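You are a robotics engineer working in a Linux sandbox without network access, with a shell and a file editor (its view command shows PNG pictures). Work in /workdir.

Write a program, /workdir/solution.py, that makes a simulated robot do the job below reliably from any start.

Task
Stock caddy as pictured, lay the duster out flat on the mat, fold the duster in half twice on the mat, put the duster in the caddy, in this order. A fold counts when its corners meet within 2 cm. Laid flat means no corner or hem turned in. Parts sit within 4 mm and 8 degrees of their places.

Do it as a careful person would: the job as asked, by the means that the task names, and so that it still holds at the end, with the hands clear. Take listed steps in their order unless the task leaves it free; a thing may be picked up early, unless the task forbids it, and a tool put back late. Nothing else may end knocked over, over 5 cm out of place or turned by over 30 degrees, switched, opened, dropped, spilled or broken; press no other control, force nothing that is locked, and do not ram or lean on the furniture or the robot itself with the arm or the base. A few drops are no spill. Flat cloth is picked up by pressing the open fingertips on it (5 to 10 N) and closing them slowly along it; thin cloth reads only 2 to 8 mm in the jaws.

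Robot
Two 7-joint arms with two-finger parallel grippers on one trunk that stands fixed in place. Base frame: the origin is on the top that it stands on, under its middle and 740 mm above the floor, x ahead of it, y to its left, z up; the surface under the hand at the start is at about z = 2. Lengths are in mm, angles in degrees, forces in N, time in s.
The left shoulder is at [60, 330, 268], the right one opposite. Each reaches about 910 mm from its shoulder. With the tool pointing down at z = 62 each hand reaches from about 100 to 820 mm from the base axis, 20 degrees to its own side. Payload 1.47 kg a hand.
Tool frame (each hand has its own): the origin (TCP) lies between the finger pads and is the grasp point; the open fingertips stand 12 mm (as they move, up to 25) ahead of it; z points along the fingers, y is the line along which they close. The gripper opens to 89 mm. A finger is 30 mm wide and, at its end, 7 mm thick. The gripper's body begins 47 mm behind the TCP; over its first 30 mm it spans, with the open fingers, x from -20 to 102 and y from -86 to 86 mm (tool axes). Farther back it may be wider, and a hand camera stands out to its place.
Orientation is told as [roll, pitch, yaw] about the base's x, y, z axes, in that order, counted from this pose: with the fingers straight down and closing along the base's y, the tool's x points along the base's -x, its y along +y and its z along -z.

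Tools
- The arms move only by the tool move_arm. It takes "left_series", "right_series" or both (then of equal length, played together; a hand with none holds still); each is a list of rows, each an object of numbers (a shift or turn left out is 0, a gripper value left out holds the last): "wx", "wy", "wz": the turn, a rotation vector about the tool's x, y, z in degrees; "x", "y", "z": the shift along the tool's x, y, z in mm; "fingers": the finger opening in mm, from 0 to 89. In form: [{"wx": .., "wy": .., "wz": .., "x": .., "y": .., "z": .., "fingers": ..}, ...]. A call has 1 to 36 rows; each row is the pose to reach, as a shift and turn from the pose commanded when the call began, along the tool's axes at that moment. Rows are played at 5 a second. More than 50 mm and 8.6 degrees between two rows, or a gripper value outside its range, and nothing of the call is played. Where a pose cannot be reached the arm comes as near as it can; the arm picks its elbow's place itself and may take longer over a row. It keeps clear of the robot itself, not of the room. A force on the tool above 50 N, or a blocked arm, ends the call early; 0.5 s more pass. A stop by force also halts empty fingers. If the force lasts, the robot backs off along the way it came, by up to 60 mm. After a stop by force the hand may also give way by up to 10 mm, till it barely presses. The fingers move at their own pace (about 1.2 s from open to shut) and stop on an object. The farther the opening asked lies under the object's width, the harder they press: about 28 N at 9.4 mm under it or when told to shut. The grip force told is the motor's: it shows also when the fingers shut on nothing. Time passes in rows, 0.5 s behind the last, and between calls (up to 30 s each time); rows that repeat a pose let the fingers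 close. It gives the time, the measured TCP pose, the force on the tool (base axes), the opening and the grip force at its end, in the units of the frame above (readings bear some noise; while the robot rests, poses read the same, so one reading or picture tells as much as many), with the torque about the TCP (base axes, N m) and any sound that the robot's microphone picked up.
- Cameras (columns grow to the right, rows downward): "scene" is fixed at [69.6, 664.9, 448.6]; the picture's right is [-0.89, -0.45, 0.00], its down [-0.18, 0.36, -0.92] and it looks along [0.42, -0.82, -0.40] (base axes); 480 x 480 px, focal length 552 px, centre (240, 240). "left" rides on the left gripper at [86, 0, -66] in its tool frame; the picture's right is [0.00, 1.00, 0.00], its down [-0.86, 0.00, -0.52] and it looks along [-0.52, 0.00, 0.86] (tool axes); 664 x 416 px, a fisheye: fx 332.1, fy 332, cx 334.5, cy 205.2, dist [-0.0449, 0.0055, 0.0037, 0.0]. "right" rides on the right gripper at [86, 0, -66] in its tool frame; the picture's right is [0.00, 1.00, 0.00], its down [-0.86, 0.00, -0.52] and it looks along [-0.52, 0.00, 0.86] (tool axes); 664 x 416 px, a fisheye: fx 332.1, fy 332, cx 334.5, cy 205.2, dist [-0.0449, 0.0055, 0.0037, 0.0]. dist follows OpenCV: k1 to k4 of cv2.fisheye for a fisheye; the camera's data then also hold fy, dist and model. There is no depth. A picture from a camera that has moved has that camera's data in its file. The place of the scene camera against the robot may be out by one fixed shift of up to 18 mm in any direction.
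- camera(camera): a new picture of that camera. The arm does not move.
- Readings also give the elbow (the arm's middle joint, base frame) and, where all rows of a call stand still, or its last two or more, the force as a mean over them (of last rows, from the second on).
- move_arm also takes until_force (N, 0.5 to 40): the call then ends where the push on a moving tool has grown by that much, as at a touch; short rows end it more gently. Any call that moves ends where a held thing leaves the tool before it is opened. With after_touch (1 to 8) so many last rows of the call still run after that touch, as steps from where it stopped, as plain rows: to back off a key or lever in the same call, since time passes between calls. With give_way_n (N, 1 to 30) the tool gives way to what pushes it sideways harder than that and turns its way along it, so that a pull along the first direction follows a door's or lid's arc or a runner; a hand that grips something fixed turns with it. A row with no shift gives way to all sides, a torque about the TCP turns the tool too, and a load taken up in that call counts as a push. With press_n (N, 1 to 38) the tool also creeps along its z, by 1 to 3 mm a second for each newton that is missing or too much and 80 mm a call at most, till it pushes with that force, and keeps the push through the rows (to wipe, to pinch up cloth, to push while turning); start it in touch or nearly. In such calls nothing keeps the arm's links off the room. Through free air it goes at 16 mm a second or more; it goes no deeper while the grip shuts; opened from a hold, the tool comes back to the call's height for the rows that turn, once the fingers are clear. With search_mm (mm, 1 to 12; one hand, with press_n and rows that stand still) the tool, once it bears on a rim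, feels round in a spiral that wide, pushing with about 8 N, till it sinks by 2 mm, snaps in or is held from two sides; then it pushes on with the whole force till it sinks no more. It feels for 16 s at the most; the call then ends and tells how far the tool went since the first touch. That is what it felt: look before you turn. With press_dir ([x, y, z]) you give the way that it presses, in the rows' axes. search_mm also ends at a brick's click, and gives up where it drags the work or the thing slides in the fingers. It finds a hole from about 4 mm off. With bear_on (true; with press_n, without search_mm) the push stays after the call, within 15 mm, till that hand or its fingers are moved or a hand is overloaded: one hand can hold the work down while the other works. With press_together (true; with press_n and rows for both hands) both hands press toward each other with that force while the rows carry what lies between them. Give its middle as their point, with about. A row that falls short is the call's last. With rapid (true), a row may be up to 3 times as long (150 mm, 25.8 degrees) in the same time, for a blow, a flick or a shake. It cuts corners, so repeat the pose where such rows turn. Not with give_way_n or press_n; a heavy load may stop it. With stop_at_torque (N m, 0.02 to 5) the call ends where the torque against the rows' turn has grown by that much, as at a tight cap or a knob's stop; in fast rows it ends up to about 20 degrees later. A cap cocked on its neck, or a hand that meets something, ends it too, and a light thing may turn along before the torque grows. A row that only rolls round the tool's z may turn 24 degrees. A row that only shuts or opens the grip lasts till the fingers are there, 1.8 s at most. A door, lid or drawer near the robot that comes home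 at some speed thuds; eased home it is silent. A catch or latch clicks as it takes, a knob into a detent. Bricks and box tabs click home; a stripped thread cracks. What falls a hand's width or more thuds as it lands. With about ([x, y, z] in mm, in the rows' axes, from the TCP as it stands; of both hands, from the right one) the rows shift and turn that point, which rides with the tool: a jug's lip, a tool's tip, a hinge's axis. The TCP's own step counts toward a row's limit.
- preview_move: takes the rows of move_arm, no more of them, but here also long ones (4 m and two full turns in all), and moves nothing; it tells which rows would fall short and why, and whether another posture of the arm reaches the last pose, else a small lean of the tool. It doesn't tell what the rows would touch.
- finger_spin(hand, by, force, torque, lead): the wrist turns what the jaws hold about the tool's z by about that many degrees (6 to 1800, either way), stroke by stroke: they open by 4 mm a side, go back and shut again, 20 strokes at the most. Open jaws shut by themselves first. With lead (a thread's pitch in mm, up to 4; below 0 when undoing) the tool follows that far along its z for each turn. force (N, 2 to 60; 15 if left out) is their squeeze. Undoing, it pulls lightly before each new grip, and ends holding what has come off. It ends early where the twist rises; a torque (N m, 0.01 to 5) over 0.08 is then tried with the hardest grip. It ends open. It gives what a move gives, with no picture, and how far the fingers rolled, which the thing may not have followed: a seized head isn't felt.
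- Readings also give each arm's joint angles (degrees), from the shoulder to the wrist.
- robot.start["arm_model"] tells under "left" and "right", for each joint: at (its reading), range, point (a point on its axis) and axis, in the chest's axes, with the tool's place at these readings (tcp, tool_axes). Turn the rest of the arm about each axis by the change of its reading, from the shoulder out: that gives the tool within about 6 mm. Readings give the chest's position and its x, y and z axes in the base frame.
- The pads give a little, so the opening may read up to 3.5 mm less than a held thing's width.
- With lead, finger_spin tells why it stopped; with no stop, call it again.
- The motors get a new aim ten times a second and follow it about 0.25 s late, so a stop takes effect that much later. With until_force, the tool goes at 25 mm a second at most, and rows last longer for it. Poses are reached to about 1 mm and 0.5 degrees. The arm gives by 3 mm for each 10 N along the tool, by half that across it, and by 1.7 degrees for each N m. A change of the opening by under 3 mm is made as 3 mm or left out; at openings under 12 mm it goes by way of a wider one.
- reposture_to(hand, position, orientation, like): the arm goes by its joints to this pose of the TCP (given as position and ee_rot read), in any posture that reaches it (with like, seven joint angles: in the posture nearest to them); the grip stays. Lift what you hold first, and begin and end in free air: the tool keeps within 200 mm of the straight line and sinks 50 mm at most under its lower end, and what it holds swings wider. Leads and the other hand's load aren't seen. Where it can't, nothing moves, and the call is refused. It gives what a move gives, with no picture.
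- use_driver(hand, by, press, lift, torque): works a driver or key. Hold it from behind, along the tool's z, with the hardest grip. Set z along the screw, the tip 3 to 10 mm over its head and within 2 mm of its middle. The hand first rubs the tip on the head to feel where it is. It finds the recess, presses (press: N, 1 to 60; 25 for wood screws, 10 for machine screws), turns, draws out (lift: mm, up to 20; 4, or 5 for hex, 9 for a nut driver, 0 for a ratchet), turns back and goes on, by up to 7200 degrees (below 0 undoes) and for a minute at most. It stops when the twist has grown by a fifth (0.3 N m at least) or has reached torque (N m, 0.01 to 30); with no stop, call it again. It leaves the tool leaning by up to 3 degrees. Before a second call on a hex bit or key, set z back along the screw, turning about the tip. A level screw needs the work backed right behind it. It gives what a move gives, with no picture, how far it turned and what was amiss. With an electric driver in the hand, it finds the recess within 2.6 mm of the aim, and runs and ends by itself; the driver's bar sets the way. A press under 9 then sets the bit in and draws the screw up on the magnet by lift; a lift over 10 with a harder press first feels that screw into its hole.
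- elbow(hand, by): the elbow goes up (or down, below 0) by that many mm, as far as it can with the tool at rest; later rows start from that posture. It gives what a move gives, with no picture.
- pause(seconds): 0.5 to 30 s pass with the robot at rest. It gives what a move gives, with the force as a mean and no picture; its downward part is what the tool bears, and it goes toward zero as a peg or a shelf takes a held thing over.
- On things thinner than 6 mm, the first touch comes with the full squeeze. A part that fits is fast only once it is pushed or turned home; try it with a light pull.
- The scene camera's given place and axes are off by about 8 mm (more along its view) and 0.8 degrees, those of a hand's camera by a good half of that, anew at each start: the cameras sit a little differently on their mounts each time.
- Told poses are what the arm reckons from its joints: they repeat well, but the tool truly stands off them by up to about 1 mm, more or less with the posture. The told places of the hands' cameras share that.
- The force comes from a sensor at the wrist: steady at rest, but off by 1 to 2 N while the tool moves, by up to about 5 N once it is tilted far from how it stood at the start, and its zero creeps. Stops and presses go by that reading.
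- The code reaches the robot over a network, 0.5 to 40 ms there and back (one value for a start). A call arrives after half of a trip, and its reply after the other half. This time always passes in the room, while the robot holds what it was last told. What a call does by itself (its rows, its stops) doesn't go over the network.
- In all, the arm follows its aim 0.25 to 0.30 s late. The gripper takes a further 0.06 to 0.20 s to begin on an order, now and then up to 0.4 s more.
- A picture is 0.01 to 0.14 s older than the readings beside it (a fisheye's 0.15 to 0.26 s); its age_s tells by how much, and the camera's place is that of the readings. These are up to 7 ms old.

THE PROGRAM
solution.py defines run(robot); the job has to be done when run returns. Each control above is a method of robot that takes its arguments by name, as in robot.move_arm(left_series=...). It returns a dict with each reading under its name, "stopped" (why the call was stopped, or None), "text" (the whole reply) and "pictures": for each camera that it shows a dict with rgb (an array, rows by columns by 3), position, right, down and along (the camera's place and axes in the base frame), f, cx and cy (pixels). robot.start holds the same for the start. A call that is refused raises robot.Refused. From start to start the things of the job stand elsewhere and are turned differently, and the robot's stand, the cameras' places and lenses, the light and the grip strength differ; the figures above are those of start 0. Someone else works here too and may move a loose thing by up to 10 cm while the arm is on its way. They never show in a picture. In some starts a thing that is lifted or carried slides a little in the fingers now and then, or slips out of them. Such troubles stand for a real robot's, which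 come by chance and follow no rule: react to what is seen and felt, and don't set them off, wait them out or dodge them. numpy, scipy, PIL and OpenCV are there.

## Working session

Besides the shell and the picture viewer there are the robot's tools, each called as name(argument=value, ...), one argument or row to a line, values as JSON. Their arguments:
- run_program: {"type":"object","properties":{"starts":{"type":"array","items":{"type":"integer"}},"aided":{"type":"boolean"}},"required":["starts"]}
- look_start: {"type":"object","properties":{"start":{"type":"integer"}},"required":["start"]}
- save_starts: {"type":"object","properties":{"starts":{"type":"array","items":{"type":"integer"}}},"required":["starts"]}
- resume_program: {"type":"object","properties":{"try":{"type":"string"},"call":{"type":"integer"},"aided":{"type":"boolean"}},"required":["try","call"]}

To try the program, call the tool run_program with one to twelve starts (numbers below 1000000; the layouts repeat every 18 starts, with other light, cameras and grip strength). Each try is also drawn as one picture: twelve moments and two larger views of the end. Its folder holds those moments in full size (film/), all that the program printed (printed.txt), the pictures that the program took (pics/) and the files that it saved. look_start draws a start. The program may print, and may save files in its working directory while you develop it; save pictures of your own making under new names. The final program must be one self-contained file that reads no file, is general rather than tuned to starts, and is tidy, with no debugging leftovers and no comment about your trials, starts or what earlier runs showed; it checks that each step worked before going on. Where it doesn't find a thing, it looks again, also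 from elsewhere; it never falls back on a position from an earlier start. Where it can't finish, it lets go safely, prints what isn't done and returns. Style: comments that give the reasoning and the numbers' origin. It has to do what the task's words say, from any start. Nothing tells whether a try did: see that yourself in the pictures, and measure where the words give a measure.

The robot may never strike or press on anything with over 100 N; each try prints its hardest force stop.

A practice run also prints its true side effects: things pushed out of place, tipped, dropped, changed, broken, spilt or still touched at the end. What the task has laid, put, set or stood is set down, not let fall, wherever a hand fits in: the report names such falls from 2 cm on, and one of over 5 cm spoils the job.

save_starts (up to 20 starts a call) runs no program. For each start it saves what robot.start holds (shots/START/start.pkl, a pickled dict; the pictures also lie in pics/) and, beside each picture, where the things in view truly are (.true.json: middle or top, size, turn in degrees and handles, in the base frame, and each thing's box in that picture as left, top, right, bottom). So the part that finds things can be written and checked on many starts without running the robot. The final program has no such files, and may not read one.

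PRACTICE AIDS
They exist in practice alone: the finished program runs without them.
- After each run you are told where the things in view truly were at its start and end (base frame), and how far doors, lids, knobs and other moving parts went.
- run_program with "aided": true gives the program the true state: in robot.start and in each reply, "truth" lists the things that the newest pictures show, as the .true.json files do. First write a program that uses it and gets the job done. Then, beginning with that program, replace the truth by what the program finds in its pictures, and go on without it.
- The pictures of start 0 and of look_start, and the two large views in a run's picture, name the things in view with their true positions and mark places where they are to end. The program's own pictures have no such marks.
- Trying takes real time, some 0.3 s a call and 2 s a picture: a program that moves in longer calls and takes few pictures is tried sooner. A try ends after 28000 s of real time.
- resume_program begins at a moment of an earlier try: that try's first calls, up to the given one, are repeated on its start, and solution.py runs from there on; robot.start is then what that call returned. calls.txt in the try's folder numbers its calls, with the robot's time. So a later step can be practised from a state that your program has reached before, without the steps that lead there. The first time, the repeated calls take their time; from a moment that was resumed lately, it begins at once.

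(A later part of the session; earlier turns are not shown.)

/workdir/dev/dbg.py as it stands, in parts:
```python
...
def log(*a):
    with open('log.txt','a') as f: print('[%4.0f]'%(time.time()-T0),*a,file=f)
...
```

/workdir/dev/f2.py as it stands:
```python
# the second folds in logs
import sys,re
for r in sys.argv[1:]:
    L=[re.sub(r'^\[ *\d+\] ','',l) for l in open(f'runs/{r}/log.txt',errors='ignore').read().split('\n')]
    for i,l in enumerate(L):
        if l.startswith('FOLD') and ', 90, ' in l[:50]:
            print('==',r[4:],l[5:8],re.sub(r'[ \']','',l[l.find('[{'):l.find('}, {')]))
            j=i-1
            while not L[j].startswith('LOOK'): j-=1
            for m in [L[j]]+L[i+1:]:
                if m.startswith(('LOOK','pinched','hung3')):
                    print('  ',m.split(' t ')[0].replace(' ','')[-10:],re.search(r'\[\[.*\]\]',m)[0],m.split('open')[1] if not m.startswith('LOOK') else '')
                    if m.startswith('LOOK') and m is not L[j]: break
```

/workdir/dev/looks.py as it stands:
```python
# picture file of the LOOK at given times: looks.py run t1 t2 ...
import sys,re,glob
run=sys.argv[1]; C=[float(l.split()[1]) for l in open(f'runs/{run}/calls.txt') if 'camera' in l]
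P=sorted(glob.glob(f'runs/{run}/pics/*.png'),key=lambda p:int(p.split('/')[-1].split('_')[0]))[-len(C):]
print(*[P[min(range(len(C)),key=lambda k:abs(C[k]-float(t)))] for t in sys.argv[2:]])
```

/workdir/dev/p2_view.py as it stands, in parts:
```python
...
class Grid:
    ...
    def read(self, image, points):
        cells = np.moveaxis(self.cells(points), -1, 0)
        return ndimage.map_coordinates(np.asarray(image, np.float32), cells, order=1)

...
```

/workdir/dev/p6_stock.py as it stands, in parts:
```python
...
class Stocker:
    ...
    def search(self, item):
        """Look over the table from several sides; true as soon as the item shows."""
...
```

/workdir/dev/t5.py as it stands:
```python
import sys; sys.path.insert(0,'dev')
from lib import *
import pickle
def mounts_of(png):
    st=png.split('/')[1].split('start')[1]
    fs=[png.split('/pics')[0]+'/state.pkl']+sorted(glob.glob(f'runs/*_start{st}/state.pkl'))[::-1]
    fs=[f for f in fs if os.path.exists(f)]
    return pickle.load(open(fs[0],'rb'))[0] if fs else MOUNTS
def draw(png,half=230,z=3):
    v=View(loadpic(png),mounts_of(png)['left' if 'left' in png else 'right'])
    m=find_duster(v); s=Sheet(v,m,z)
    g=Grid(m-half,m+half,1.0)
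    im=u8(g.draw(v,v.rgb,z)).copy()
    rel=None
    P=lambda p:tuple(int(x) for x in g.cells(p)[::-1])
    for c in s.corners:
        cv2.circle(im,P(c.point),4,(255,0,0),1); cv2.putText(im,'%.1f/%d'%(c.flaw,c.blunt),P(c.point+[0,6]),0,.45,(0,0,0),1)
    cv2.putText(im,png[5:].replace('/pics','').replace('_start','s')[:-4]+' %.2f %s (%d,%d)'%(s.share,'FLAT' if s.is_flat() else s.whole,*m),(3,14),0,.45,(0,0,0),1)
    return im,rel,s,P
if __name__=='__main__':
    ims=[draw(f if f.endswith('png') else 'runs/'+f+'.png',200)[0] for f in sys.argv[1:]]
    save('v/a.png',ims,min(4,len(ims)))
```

```bash
cd /workdir && cat dev/t13.py | head -30; cat > dev/raw.py <<'EOF'
# raw crops of pictures: raw.py png...
import sys,cv2,numpy as np,os
ims=[]
for p in sys.argv[1:]:
    im=cv2.imread(p); c=eval(os.environ.get('C','(130,416,170,500)')); im=im[c[0]:c[1],c[2]:c[3]]; k=float(os.environ.get('K',1.5)); im=cv2.resize(im,None,fx=k,fy=k,interpolation=cv2.INTER_CUBIC)
    cv2.putText(im,p[5:].replace('/pics','').replace('_start','s')[:-4],(3,14),0,.45,(0,0,255),1); ims.append(im)
n=int(os.environ.get('N',3)); ims+=[ims[0]*0]*(-len(ims)%n)
cv2.imwrite('v/a.png',np.vstack([np.hstack(ims[i:i+n]) for i in range(0,len(ims),n)]))
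EOF
python3 dev/raw.py $(python3 dev/looks.py 062_start2 779 826) $(python3 dev/looks.py 062_start1 1030 1076) $(python3 dev/looks.py 062_start13 1153 1205); cp v/a.png v/b.png
H=100 K=2 Z=8 N=4 python3 dev/t13.py $(python3 dev/looks.py 062_start2 752 802 852) $(python3 dev/looks.py 062_start1 1010) $(python3 dev/looks.py 062_start13 1133) $(python3 dev/looks.py 062_start11 1230) $(python3 dev/looks.py 062_start3 878) $(python3 dev/looks.py 062_start7 948)
```

```text
# zoomed, contrast-stretched top views of given pictures
import sys; sys.path.insert(0,'dev')
from t5 import *
ims=[]
H=int(os.environ.get('H',150)); Z=float(os.environ.get('Z',8)); K=float(os.environ.get('K',0.6))
for png in sys.argv[1:]:
    v=View(loadpic(png),mounts_of(png)['left' if 'left' in png else 'right'])
    m=find_duster(v); g=Grid(m-H,m+H,K); im=g.draw(v,v.rgb,Z)
    y=im[...,0]+im[...,1]; s=g.draw(v,duster_mask(v),Z)>.5; lo,hi=np.percentile(y[s],(0.5,99.5))
    out=np.where(s[...,None],np.clip((y-lo)/(hi-lo),0,1)[...,None]*[1,1,.6],im*.6)
    ims.append(u8(out))
save('v/a.png',ims,int(os.environ.get('N',3)))
```

View /workdir/v/b.png

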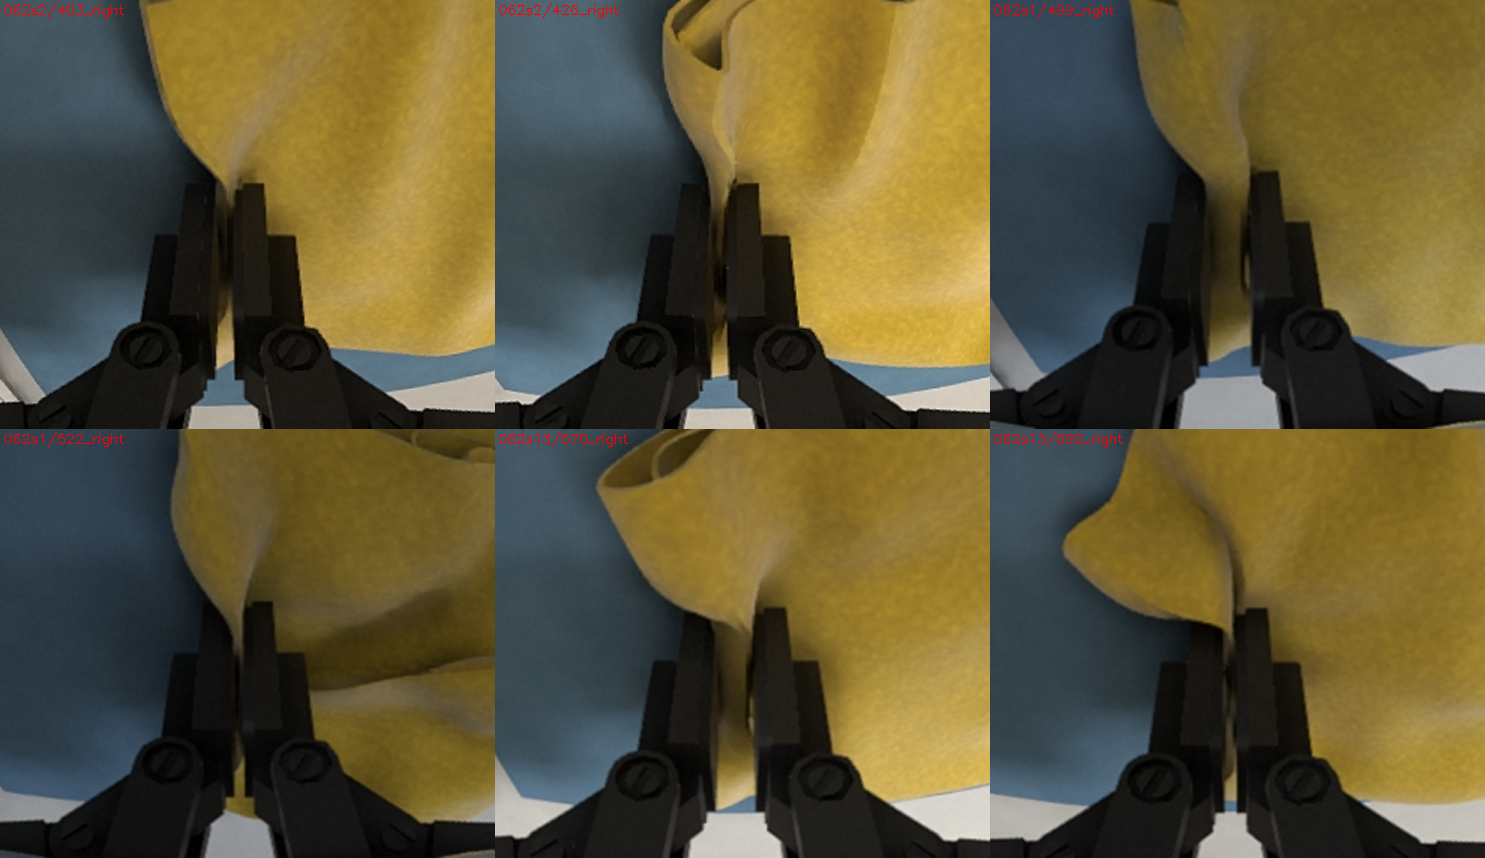

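View /workdir/v/a.png

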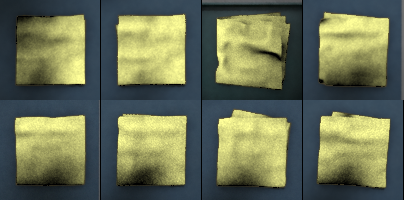

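```bash
cd /workdir && sed -i "s/m.startswith(('LOOK','pinched','hung3'))/m.startswith(('LOOK','pinched','hung'))/" dev/f2.py && python3 dev/f2.py $(ls runs | grep ^059_) | cut -c1-120 | head -70
```

```text
== start1 (7, [{l:([339,-108,28],270),r:([340,-233,28],90)
   LOOK0.49 [[480,-233,3],[208,-226,7],[202,-239,7],[477,-236,3]] 
   d[2.7,8.8] [[465,-234,4],[223,-231,4],[222,-239,5],[458,-238,3]]  2.3 8.0
   d[6.3,4.0] [[452,-236,3],[235,-237,4],[235,-241,5],[448,-238,4]]  3.1 4.0
   hung1 [[283,-265,38],[268,-257,42],[269,-264,47],[283,-266,42]]  3.1 4.0
   hung3 [[285,-265,38],[267,-257,42],[268,-264,47],[284,-266,42]]  3.1 4.0
   LOOK0.25 [[334,-266,5],[333,-260,8],[334,-266,9],[343,-268,5]] 
== start10 (7, [{l:([341,-9,28],270),r:([342,-131,28],90)
   LOOK0.48 [[481,-137,3],[207,-139,8],[206,-137,2],[482,-135,2]] 
   d[4.5,4.8] [[465,-138,3],[223,-136,8],[216,-133,2],[475,-130,2]]  4.0 2.4
   nched[6.7] [[448,-149,2],[239,-147,9],[230,-145,2],[452,-145,2]]  4.0 6.1
   nched[6.4] [[463,-139,3],[239,-146,5],[223,-141,2],[464,-137,2]]  4.0 2.9
   hung1 [[297,-167,29],[271,-176,43],[272,-165,24],[286,-163,23]]  4.0 2.4
   hung3 [[297,-167,29],[271,-176,43],[273,-165,24],[286,-163,23]]  4.0 2.4
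   LOOK0.26 [[341,-175,2],[339,-180,10],[325,-171,2],[333,-174,4]] 
== start12 (7, [{l:([340,-92,28],270),r:([341,-213,28],90)
   LOOK0.49 [[205,-221,3],[208,-218,2],[481,-216,13],[472,-218,16]] 
   d[4.7,6.5] [[231,-227,3],[233,-226,2],[466,-218,14],[444,-226,14]]  4.7 3.6
   hung1 [[268,-250,50],[267,-244,43],[296,-208,14],[296,-245,49]]  4.7 3.6
   hung3 [[268,-250,50],[268,-244,43],[297,-208,14],[296,-245,49]]  4.7 3.6
   LOOK0.27 [[337,-250,4],[338,-248,2],[311,-226,2],[347,-244,2]] 
== start12 (7, [{l:([340,-92,28],269),r:([340,-213,28],89)
   LOOK0.49 [[480,-216,9],[467,-217,2],[204,-221,9],[207,-218,2]] 
   d[3.1,2.3] [[475,-209,8],[460,-215,2],[220,-220,9],[216,-214,2]]  3.1 2.3
   nched[7.3] [[468,-215,8],[442,-225,2],[234,-228,9],[230,-223,2]]  3.1 3.6
   hung1 [[290,-216,14],[269,-231,54],[263,-248,48],[272,-240,43]]  3.1 3.6
   hung3 [[290,-216,14],[269,-231,54],[263,-248,48],[272,-240,43]]  3.1 3.6
   LOOK0.26 [[313,-224,2],[363,-242,17],[335,-250,21],[337,-240,8]] 
== start12 (11 [{l:([336,-97,28],270),r:([337,-219,28],90)
   LOOK0.48 [[473,-201,2],[198,-205,2],[207,-235,2],[470,-217,15]] 
   d[2.9,5.7] [[458,-210,2],[218,-209,2],[230,-238,2],[442,-220,11]]  2.9 5.2
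   nched[8.1] [[447,-220,2],[231,-219,2],[248,-250,2],[443,-221,15]]  2.9 3.6
   hung1 [[266,-228,38],[267,-229,45],[274,-258,56],[301,-236,46]]  2.9 3.6
   hung3 [[267,-228,38],[268,-229,45],[275,-258,57],[302,-235,47]]  2.9 3.6
   LOOK0.27 [[332,-224,7],[334,-229,8],[351,-261,2],[344,-236,9]] 
== start12 (7, [{l:([342,-93,28],269),r:([342,-214,28],89)
   LOOK0.49 [[204,-221,4],[208,-216,2],[484,-217,2],[476,-219,12]] 
   d[2.9,2.3] [[222,-217,6],[217,-210,4],[473,-213,2],[462,-215,11]]  2.9 2.3
   nched[6.0] [[238,-230,6],[232,-223,3],[467,-216,2],[450,-221,9]]  2.9 3.6
   hung1 [[259,-254,48],[275,-240,39],[277,-228,11],[287,-238,45]]  2.9 3.6
   hung3 [[259,-254,48],[275,-241,39],[276,-229,11],[286,-239,46]]  2.9 3.6
   LOOK0.26 [[339,-258,8],[334,-249,5],[310,-234,8],[347,-248,2]] 
== start2 (11 [{l:([291,-44,28],270),r:([293,-157,28],90)
   LOOK0.49 [[433,-161,7],[421,-165,16],[154,-169,4],[160,-168,2]] 
   d[4.4,5.2] [[415,-164,8],[398,-169,16],[172,-171,4],[173,-170,2]]  4.4 4.8
   hung1 [[238,-215,25],[238,-226,42],[216,-218,30],[215,-212,25]]  4.4 4.8
   hung3 [[237,-215,25],[237,-226,42],[216,-218,30],[215,-212,25]]  4.4 4.8
   LOOK0.25 [[271,-217,2],[285,-221,2],[269,-219,4],[267,-215,3]] 
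== start3 (11 [{l:([293,-45,27],269),r:([292,-159,28],89)
   LOOK0.49 [[155,-169,2],[432,-169,2],[428,-171,3],[153,-169,4]] 
   d[5.5,4.8] [[169,-168,2],[418,-159,2],[412,-161,4],[169,-168,4]]  3.6 4.8
   hung1 [[219,-214,23],[238,-205,23],[237,-207,29],[219,-215,30]]  3.2 4.8
   hung3 [[220,-214,23],[239,-205,23],[238,-207,29],[220,-215,30]]  3.2 4.8
   LOOK0.26 [[267,-214,2],[270,-204,3],[277,-207,2],[270,-216,4]] 
== start5 (7, [{l:([346,-107,28],270),r:([346,-229,28],90)
   LOOK0.48 [[485,-236,4],[209,-235,5],[209,-235,4],[484,-234,2]] 
   d[3.4,6.8] [[470,-239,4],[239,-242,5],[235,-242,3],[470,-237,2]]  3.4 5.3
   nched[6.5] [[447,-254,4],[244,-245,5],[244,-249,3],[447,-252,2]]  3.4 6.5
   nched[7.2] [[451,-251,4],[237,-240,5],[237,-244,3],[451,-250,2]]  3.4 6.8
   nched[7.6] [[454,-249,4],[243,-244,5],[244,-248,3],[453,-248,2]]  3.4 7.2
   LOOK0.44 [[472,-237,4],[224,-239,5],[224,-243,4],[472,-236,2]] 
== start5 (7, [{l:([341,-104,28],268),r:([339,-225,28],88)
   LOOK0.46 [[475,-234,6],[471,-234,8],[199,-226,4],[209,-222,2]] 
   d[5.3,5.3] [[463,-224,3],[450,-228,2],[219,-223,4],[223,-218,2]]  2.7 4.9
   nched[4.6] [[458,-210,2],[447,-215,3],[218,-217,3],[221,-209,2]]  4.6 4.9
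   hung1 [[287,-205,28],[286,-216,40],[265,-221,32],[266,-203,27]]  4.6 4.9
   hung3 [[288,-205,28],[287,-216,40],[266,-221,32],[266,-203,27]]  4.6 4.9
   LOOK0.26 [[324,-201,2],[340,-213,5],[322,-225,2],[322,-198,3]] 
== start6 (7, [{l:([338,-87,28],269),r:([338,-211,28],89)
   LOOK0.49 [[481,-218,6],[209,-199,16],[204,-217,24],[475,-219,12]] 
```

```bash
cd /workdir && python3 - <<'EOF'
import re,glob
for r in sorted(glob.glob('runs/062_*')):
    L=[re.sub(r'^\[ *\d+\] ','',l) for l in open(r+'/log.txt',errors='ignore').read().split('\n')]
    for i,l in enumerate(L):
        if l.startswith('FOLD') and ', 90, ' not in l[:50]:
            j=i-1
            while not L[j].startswith('LOOK'): j-=1
            out=[]
            for m in [L[j]]+L[i+1:]:
                if m.startswith(('LOOK','hung')):
                    out.append(re.search(r'\[\[.*\]\]',m)[0].replace('],[',' ')[2:-2])
                    if m.startswith('LOOK') and m is not L[j]: break
            d=re.search(r'AB (\d+) DC (\d+) AD (\d+) BC (\d+) AC (\d+) BD (\d+)',m); 
            print(r[14:],l[6:8],re.search(r'\}, (\d+, -?1)',l)[1],' | '.join(out),d and [x for x in d.groups() if int(x)<60])
EOF
```

```text
1 18 0, -1 227,-391,4 203,-121,2 470,-88,9 499,-352,13 | 205,-272,25 470,-285,35 477,-293,30 211,-297,34 | 205,-237,7 472,-226,14 475,-236,20 210,-233,18 ['13', '12']
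11 18 0, -1 475,-288,2 203,-259,2 225,10,4 495,-16,2 | 204,-193,29 212,-187,32 486,-172,27 472,-175,32 | 202,-138,7 211,-137,7 485,-134,6 476,-137,4 ['9', '10']
11 18 0, -1 214,-3,2 484,-2,2 491,-272,2 215,-269,2 | 481,-170,26 475,-188,35 205,-183,28 212,-181,25 | 481,-134,2 473,-136,3 203,-137,3 207,-136,3 ['8', '4']
13 18 0, -1 230,-74,6 210,-343,2 485,-368,2 504,-97,7 | 480,-276,25 214,-276,25 205,-281,29 475,-292,33 | 480,-237,2 211,-236,3 204,-238,2 476,-234,11 ['10', '7']
14 18 0, -1 195,-29,2 461,21,2 517,-249,9 245,-299,2 | 487,-169,29 478,-173,37 203,-197,31 212,-190,25 | 487,-135,3 479,-137,4 202,-136,12 210,-139,8 ['8', '9']
14 18 0, -1 223,-285,6 495,-263,7 480,3,2 212,-13,6 | 207,-173,25 210,-200,31 482,-191,31 482,-176,26 | 207,-138,3 209,-140,10 482,-136,5 482,-137,3 ['8', '2']
14 18 0, -1 224,-1,9 215,-268,2 482,-281,16 487,-10,2 | 482,-166,28 213,-181,26 207,-202,37 470,-174,39 None
15 18 0, -1 224,-280,3 214,-10,4 486,1,10 490,-262,18 | 210,-171,29 480,-179,26 477,-188,29 214,-207,44 | 207,-133,2 480,-139,2 477,-138,14 213,-125,22 ['22', '12']
2 18 0, -1 454,-54,2 436,-322,4 166,-312,3 177,-40,5 | 428,-242,30 161,-241,31 157,-240,29 428,-232,27 | 427,-190,8 158,-188,5 153,-187,4 426,-188,4 ['5', '5']
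3 18 0, -1 440,-330,3 165,-314,2 181,-44,2 450,-57,6 | 156,-214,29 161,-214,26 429,-222,33 428,-226,32 | 154,-169,3 158,-167,2 432,-164,6 428,-168,9 ['5', '6']
4 18 0, -1 233,-84,2 498,-106,14 487,-376,4 210,-351,2 | 475,-287,28 475,-300,36 203,-279,27 210,-277,24 | 481,-232,9 470,-230,24 201,-237,6 207,-235,2 ['19', '7']
5 18 0, -1 234,-388,2 200,-122,4 470,-85,2 509,-356,4 | 213,-277,25 457,-299,44 479,-287,32 212,-290,25 | 210,-235,6 460,-221,22 475,-233,13 208,-237,8 ['3', '21']
5 18 0, -1 230,-352,3 236,-81,2 512,-85,2 501,-361,5 | 211,-270,27 482,-279,29 486,-278,32 214,-284,25 | 211,-236,5 482,-236,5 485,-237,6 210,-238,8 ['4', '3']
7 18 0, -1 484,7,7 218,-9,2 224,-283,4 502,-265,2 | 482,-196,34 480,-174,28 207,-160,26 215,-184,26 | 481,-134,9 480,-133,2 207,-106,2 210,-134,2 ['7', '28']
7 18 0, -1 495,-267,2 223,-280,8 213,-4,3 482,0,9 | 208,-173,34 211,-172,29 487,-181,30 473,-194,31 None
8 30 0, -1 455,-353,6 188,-366,8 166,-91,8 441,-80,8 | 168,-267,28 176,-258,31 444,-245,28 440,-263,28 | 170,-219,4 196,-214,2 449,-211,3 441,-220,7 ['27', '13']
```

```bash
cd /workdir && cat dev/states.py; grep -n "LOOK 0.96 t 513" -A3 runs/062_start11/log.txt | cut -c1-330; grep "STOCKED" runs/062_start11/log.txt; awk '$2>505 && $2<520' runs/062_start11/calls.txt | cut -c1-100; awk '$2>565 && $2<580' runs/062_start11/calls.txt | cut -c1-100; ls dev/*.py | tr '\n' ' '
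```

```text
import glob,pickle
S={0:({'left':[4.2,-1.46,1.71,-.18,.27,.17],'right':[7.41,3.21,3.9,-.55,-.43,.15]},(347,-150,0),(410,-484,0))}
for f in sorted(glob.glob('/workdir/runs/*/state.pkl')):
    st=int(f.split('start')[1].split('/')[0])
    if st==0: continue
    m,a,c=pickle.load(open(f,'rb'))
    S[st]=({h:[round(float(x),3) for x in v] for h,v in m.items()},tuple(round(float(x),2) for x in a),tuple(round(float(x),2) for x in c))
print('STATES =',S)
106:[1042] LOOK 0.96 t 513 [[475,-288,2],[203,-259,2],[225,10,4],[495,-16,2]] AB 273 DC 270 AD 274 BC 271 AC 389 BD 380 top 9 0.98 open 88.9 0.0
107-[1042]     True [266. 264. 265. 266.] [ 4. 11.  3.  9.] 5.7 SSSS [ 351. -140.   -5.] [269. 275.] [0.4, 1.1, 1.2, 1.2]
108-[1045] FOLD (18, {'left': 180.0, 'right': 180.0}, 0, -1, (-4, 80), 20.0, 0) 41.0 [{'l': ([359, -25, 28], 265), 'r': ([341, -254, 28], 265)}, {'l': ([457, -4, 34], 180), 'r': ([227, -5, 34], 180)}]
109-[1071] squared from [ 70. -42. -58. 159. -43.  55. -38.] in 1.9 t=533.4 right [341.8, -254.4, 110.0] [-0.1, 0.1, -94.5] F [0.6, 0.2, 0.1] open 40.3 0.0 q [15, -24, 0, 161, 0, 42, -70] 
[ 564] STOCKED 358.3 (-239.84908225696805, 196.15091774303195)
272 506.5 s move_arm
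273 507.6 s move_arm
274 511.9 s move_arm
275 513.0 s pause
276 513.0 s camera
293 565.6 s move_arm
294 566.7 s move_arm
295 570.9 s move_arm
296 574.6 s move_arm
297 575.6 s pause
298 575.7 s camera
dev/base0.py dev/c1.py dev/c10.py dev/c11.py dev/c12.py dev/c13.py dev/c14.py dev/c15.py dev/c16.py dev/c17.py dev/c18.py dev/c19.py dev/c2.py dev/c20.py dev/c21.py dev/c3.py dev/c4.py dev/c5.py dev/c6.py dev/c7.py dev/c8.py dev/c9.py dev/cs.py dev/d1.py dev/d2.py dev/d3.py dev/d4.py dev/dbg.py dev/e1.py dev/e2.py dev/e3.py dev/e4.py dev/e5.py dev/e6.py dev/f2.py dev/geo.py dev/lib.py dev/looks.py dev/mock.py dev/mont.py dev/p0_head.py dev/p1_motion.py dev/p2_view.py dev/p3_fix.py dev/p4_items.py dev/p5_bench.py dev/p6_stock.py dev/p7_sheet.py dev/p8_hands.py dev/p9_lay.py dev/q0_flat.py dev/q1_fold.py dev/raw.py dev/states.py dev/t1.py dev/t10.py dev/t11.py dev/t12.py dev/t13.py dev/t14.py dev/t15.py dev/t2.py dev/t3.py dev/t4.py dev/t5.py dev/t6.py dev/t7.py dev/t8.py dev/t9.py dev/zoom.py 
```

```bash
cd /workdir; ls dev; wc -l dev/p[0-9]_*.py dev/q[0-9]_*.py dev/dbg.py; cat dev/q1_*.py
```

```text
bak59
base0.py
c1.py
c10.py
c11.py
c12.py
c13.py
c14.py
c15.py
c16.py
c17.py
c18.py
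c19.py
c2.py
c20.py
c21.py
c3.py
c4.py
c5.py
c6.py
c7.py
c8.py
c9.py
cl.sh
cs.py
d1.py
d2.py
d3.py
d4.py
dbg.py
e1.py
e2.py
e3.py
e4.py
e5.py
e6.py
f2.py
geo.py
lib.py
looks.py
mk.sh
mock.py
mont.py
old_p8.txt
old_p9.txt
old_p9b.txt
old_p9c.txt
old_q0.txt
old_q1.txt
p0_head.py
p1_motion.py
p2_view.py
p3_fix.py
p4_items.py
p5_bench.py
p6_stock.py
p7_sheet.py
p8_hands.py
p9_lay.py
q0_flat.py
q1_fold.py
raw.py
rep.sh
states.py
t1.py
t10.py
t11.py
t12.py
t13.py
t14.py
t15.py
t2.py
t3.py
t4.py
t5.py
t6.py
t7.py
t8.py
t9.py
zoom.py
    65 dev/p0_head.py
   248 dev/p1_motion.py
   159 dev/p2_view.py
   147 dev/p3_fix.py
   173 dev/p4_items.py
   169 dev/p5_bench.py
   356 dev/p6_stock.py
   129 dev/p7_sheet.py
   247 dev/p8_hands.py
   244 dev/p9_lay.py
   165 dev/q0_flat.py
   178 dev/q1_fold.py
    58 dev/dbg.py
  2338 total
# ---------------------------------------------------------------------------------------------
# Folding the duster and putting it away
# ---------------------------------------------------------------------------------------------

HALF = SIDE / 2
PACK_Z = 8.0        # the height of the folded duster's outline
SPINE_PINCH = 44.0  # the opening that takes the pack's spine and its first two strips
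SPINE_GAP = 9.0     # the outer finger comes down this far outside the spine


def pleat_height(opening):
    return opening // (2 * STRIP) * STRIP


def lay_path(pleat):
    """How the fingertips lay down a half that hangs from such a pleat: (way to go, height over the floor).

    Forward they go a little faster than down, which keeps it taut.
    """
    hang = HALF - pleat
    return (hang + 42, hang + 27), (hang + 12, hang - 3), (25.0, 24.0), (0.0, 9.0)


class Folder(Flattener):
    """Folds the duster by lifting it along a middle line: its halves then hang corner to corner."""

    def fold_plans(self, ends, insets, goals, places, opening):
        """Ways to lift the line between two ends, turn it to one of the headings and lay the pack about a place."""
        mat, line, pleat = self.bench.mat, ends[1] - ends[0], pleat_height(opening)
        path = lay_path(pleat)

        def stations(inset, twists, goal, way, place, lean, detour):
            pair = Pair(ends.mean(0), heading(line), np.linalg.norm(line) - 2 * inset, 0, twists)
            forward = bearing(mat.angle + goal - 90 * way)
            laid = pair._replace(middle=mat.world(place) + (HALF / 2 - pleat + 3) * forward, heading=mat.angle + goal)
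            across, turn_by = laid.middle - path[0][0] * forward - pair.middle, laid.heading - pair.heading
            turning = [pair._replace(heading=pair.heading + share * turn_by).at(
                MAT_Z + path[0][1], share * across + (detour * (share > 0), 0)) for share in (0, 0.25, 0.5, 0.75)]
            return [pair.touching(), *turning, *(
                laid.at(MAT_Z + z, -to_go * forward, lean_toward(-forward, lean)) for to_go, z in path)]

        for inset, twists, goal, way, place, lean, detour in product(insets, twist_choices(), goals, (1, -1), places,
                                                                     (TRAIL_LEAN, 10, 0), (0, 35)):
            plan = partial(stations, inset, twists, goal, way, place, lean, detour)
            yield lean / 20 - insets.index(inset) / 2 - dist(place, places[0]) / 100 - detour / 200, plan, plan

    def fold(self, opening, readings, *choices):
        """Pinch up a middle line from this opening, if the jaws then read one clean pleat, and lay it down again.

        Gives the sight of the result.
        """
        plan = self.best(self.fold_plans(*choices, opening), min(opening, 50.0))
        if not plan:
            raise Trouble("there is no room to fold the duster")
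        stations = plan()
        log('FOLD',plan.args,opening,[{h[0]:(p.position.astype(int).tolist(),int(p.yaw)) for h,p in st.items()} for st in (stations[0],stations[-1])])  #DBG
        self.pinch(stations[0], opening)
        if not all(readings[0] < self.arms.opening(hand) < readings[1] for hand in HANDS):
            self.release(HANDS, opening)
            raise Trouble("the middle line could not be pinched up")
        self.carry(stations[1:-3], step=18.0)
        self.arms.call("pause", seconds=3.0)
        pw(self.arms,'hung3')  #DBG
        self.carry(stations[-3:], step=18.0)
        self.arms.set_fingers(HANDS, 22.0)
        self.rise(HANDS)
        self.tail = unit(middle_of(stations[-4]) - middle_of(stations[-1]))
        return self.look(middle_of(stations[-1]) + HALF / 2 * self.tail, 330.0, PACK_Z)

    def fold_once(self, sheet):
        """Fold the near half and the far one together. The pack is laid down a quarter turn round, because only
        side by side can the hands stand as close together as the second fold needs."""
        ends = (sheet.quad[[0, 1]] + sheet.quad[[3, 2]]) / 2
        return self.fold(WIDE_PINCH, (1.4, 3.6), ends, (18, 30, 42), (0, 180), list(product((10, 24, -4), (80, 98))))

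    def fold_again(self, sheet):
        ends = sheet.box.world(np.outer((-0.5, 0.5), (0, sheet.size[1])))
        opening = WIDE_PINCH + 2 * STRIP * variant(self.arms, 2)  #DBG
        return self.fold(opening, (1.4, 16.0), ends, (15, 11, 7), (90,), list(product((40, 0, 80), (50, 80))))

    def stow_plans(self, sheet, spine):
        """Ways to take the pack by its spine, which faces that way, and draw it down into the tray."""
        tray, along = self.bench.caddy.world(TRAY_MIDDLE), leftward(spine)
        near_middle = sheet.outline[np.abs((sheet.outline - sheet.middle) @ along) < 15]
        reach = ((near_middle - sheet.middle) @ spine).max() + SPINE_GAP - SPINE_PINCH / 2
        (_, high), *path = lay_path(2 * STRIP)

        def stations(side, quarter, lean, x, ahead):
            # With this lean the inner finger bears the push and the outer one reaches below the pack's top.
            grip = touching(sheet.middle + reach * spine, heading(spine) - 90 * side, lean_toward(-spine, 2.0))
            grip = self.arms.unwound("right", grip)
            forward = bearing(wrap(self.bench.caddy.angle + 90, heading(spine) + quarter, 180.0))
            yaw = grip.yaw + wrap(heading(forward) - heading(spine))
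            end, back = tray + (x, 0) + (HALF / 2 - 2 * STRIP + ahead) * forward, lean_toward(-forward, lean)
            # On the way it hangs above the tallest item; its lower edge comes down inside the rim.
            lift = grip.moved(at_height(-60 * spine, 130.0))
            return [{"right": pose} for pose in (grip, lift, lift.at_z(290.0), tips_at(tray, 265.0, yaw), *(
                tips_at(end - to_go * forward, CADDY_FLOOR + z, yaw, back * (to_go > 0))
                for to_go, z in ((path[0][0] + 5, high + CADDY_TOP), *path)))]

        for side, quarter, lean, x, ahead in product((1, -1), (-90, 90), (15, 0, 25), (0, -8, 8), (6, 0, 16)):
            plan = partial(stations, side, quarter, lean, x, ahead)
            yield -abs(lean - 15) / 60 - abs(x) / 40 - abs(ahead - 6) / 60, plan, (plan, side)

    def take_spine(self, grip, side):
        """One finger pins all four layers, so that they can't shift; the other pushes the spine up against it."""
        self.approach(grip, SPINE_PINCH, ())
        z0=self.arms.aim['right'].position[2]-tip_reach(SPINE_PINCH)  #DBG
        rows = finger_rows(SPINE_PINCH, [*[SPINE_PINCH] * 4, *closing(SPINE_PINCH)], -side)
        self.arms.press({"right": rows}, PIN_FORCE)
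        show(self.arms,'right','  spine tips from %.1f to %.1f T %s'%(z0,self.arms.aim['right'].position[2]-tip_reach(16),self.arms.torque('right')))  #DBG
        self.shut(grip)
        self.bench.look("right")  #DBG
        if not self.holds("right", 3.0):
            raise Trouble("the fingers missed the pack's spine")

    def leave_spine(self, side):
        """Open the outer finger alone, which draws the spine out flat."""
        rows = finger_rows(0.0, [0, 0, 0, *np.linspace(14, 38, 5), 38], -side)
        self.arms.press({"right": rows}, LIGHT_FORCE)
        pw(self.arms,'released')  #DBG
        self.rise(["right"])

    def stow(self, sheet):
        """Take the folded duster by its spine and lay it in the caddy's tray; gives the sight of it there."""
        arms = self.arms
        self.bench.park("left")
        sheet = rehearse(self, sheet)  #DBG
        self.bench.relocate_caddy()
        spine = bearing(wrap(sheet.box.angle, heading(-self.tail), 90.0))
        plan, side = self.best(self.stow_plans(sheet, spine), SPINE_PINCH) or (None, 0)
        if not plan:
            raise Trouble("there is no room to lay the duster in the caddy")
        stations = plan()
        log('STOW',plan.args,[{h[0]:(p.position.astype(int).tolist(),int(p.yaw),p.lean.round()) for h,p in st.items()} for st in (stations[0],stations[3],stations[-1])])  #DBG
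        self.take_spine(stations[0], side)
        self.carry(stations[1:3], step=18.0)
        pw(arms,'lifted')  #DBG
        self.carry(stations[3:5], step=22.0)
        arms.call("pause", seconds=2.5)
        pw(arms,'hung')  #DBG
        self.carry(stations[5:], step=15.0)
        pw(arms,'down')  #DBG
        self.leave_spine(side)
        arms.go("right", arms.aim["right"].at_z(190.0))
        return self.look(self.bench.caddy.world(TRAY_MIDDLE), 330.0, PACK_Z + 4)

    def is_pack(self, sheet, folds):
        """Whether the duster shows folded so often. Corners 20 mm apart make the pack at least 10 mm too wide."""
        spare = np.sort(sheet.size) - (HALF, SIDE / folds)
        log('  PACK',folds,spare.round(),round(sheet.share*SIDE**2/np.prod(sheet.size),3))  #DBG
        return -20 < spare.min() and spare.max() < 14 and sheet.share * SIDE ** 2 > 0.88 * np.prod(sheet.size)

    def in_tray(self, sheet):
        return (np.abs(self.bench.caddy.local(sheet.outline) - TRAY_MIDDLE) < TRAY_SIZE / 2 + 2).all()

    def put_away(self, middle):
        """Lay the duster flat, fold it twice and stow it. What isn't a neat pack on the way is opened again."""
        folds, sheet = 0, None
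        for _ in range(9):
            if folds == 0:
                sheet = self.lay_flat(middle, folded=sheet is not None and sheet.share < 0.7)
            try:
                sheet = (self.fold_once, self.fold_again, self.stow)[folds](sheet)
                if folds == 2 and self.is_pack(sheet, 2) and self.in_tray(sheet):
                    return
                folds = min(folds + 1, 2)
            except Trouble as why:
                print(f"Trying again: {why}")
                log('TROUBLE',why)  #DBG
                self.set_down()
                sheet = self.look(sheet.middle, z=PACK_Z)
            if not (folds and self.is_pack(sheet, folds) and self.on_mat(sheet.outline)):
                log('REDO')  #DBG
                folds, middle, self.tail = 0, sheet.middle, None
        raise Trouble("the duster would not stay folded")
```

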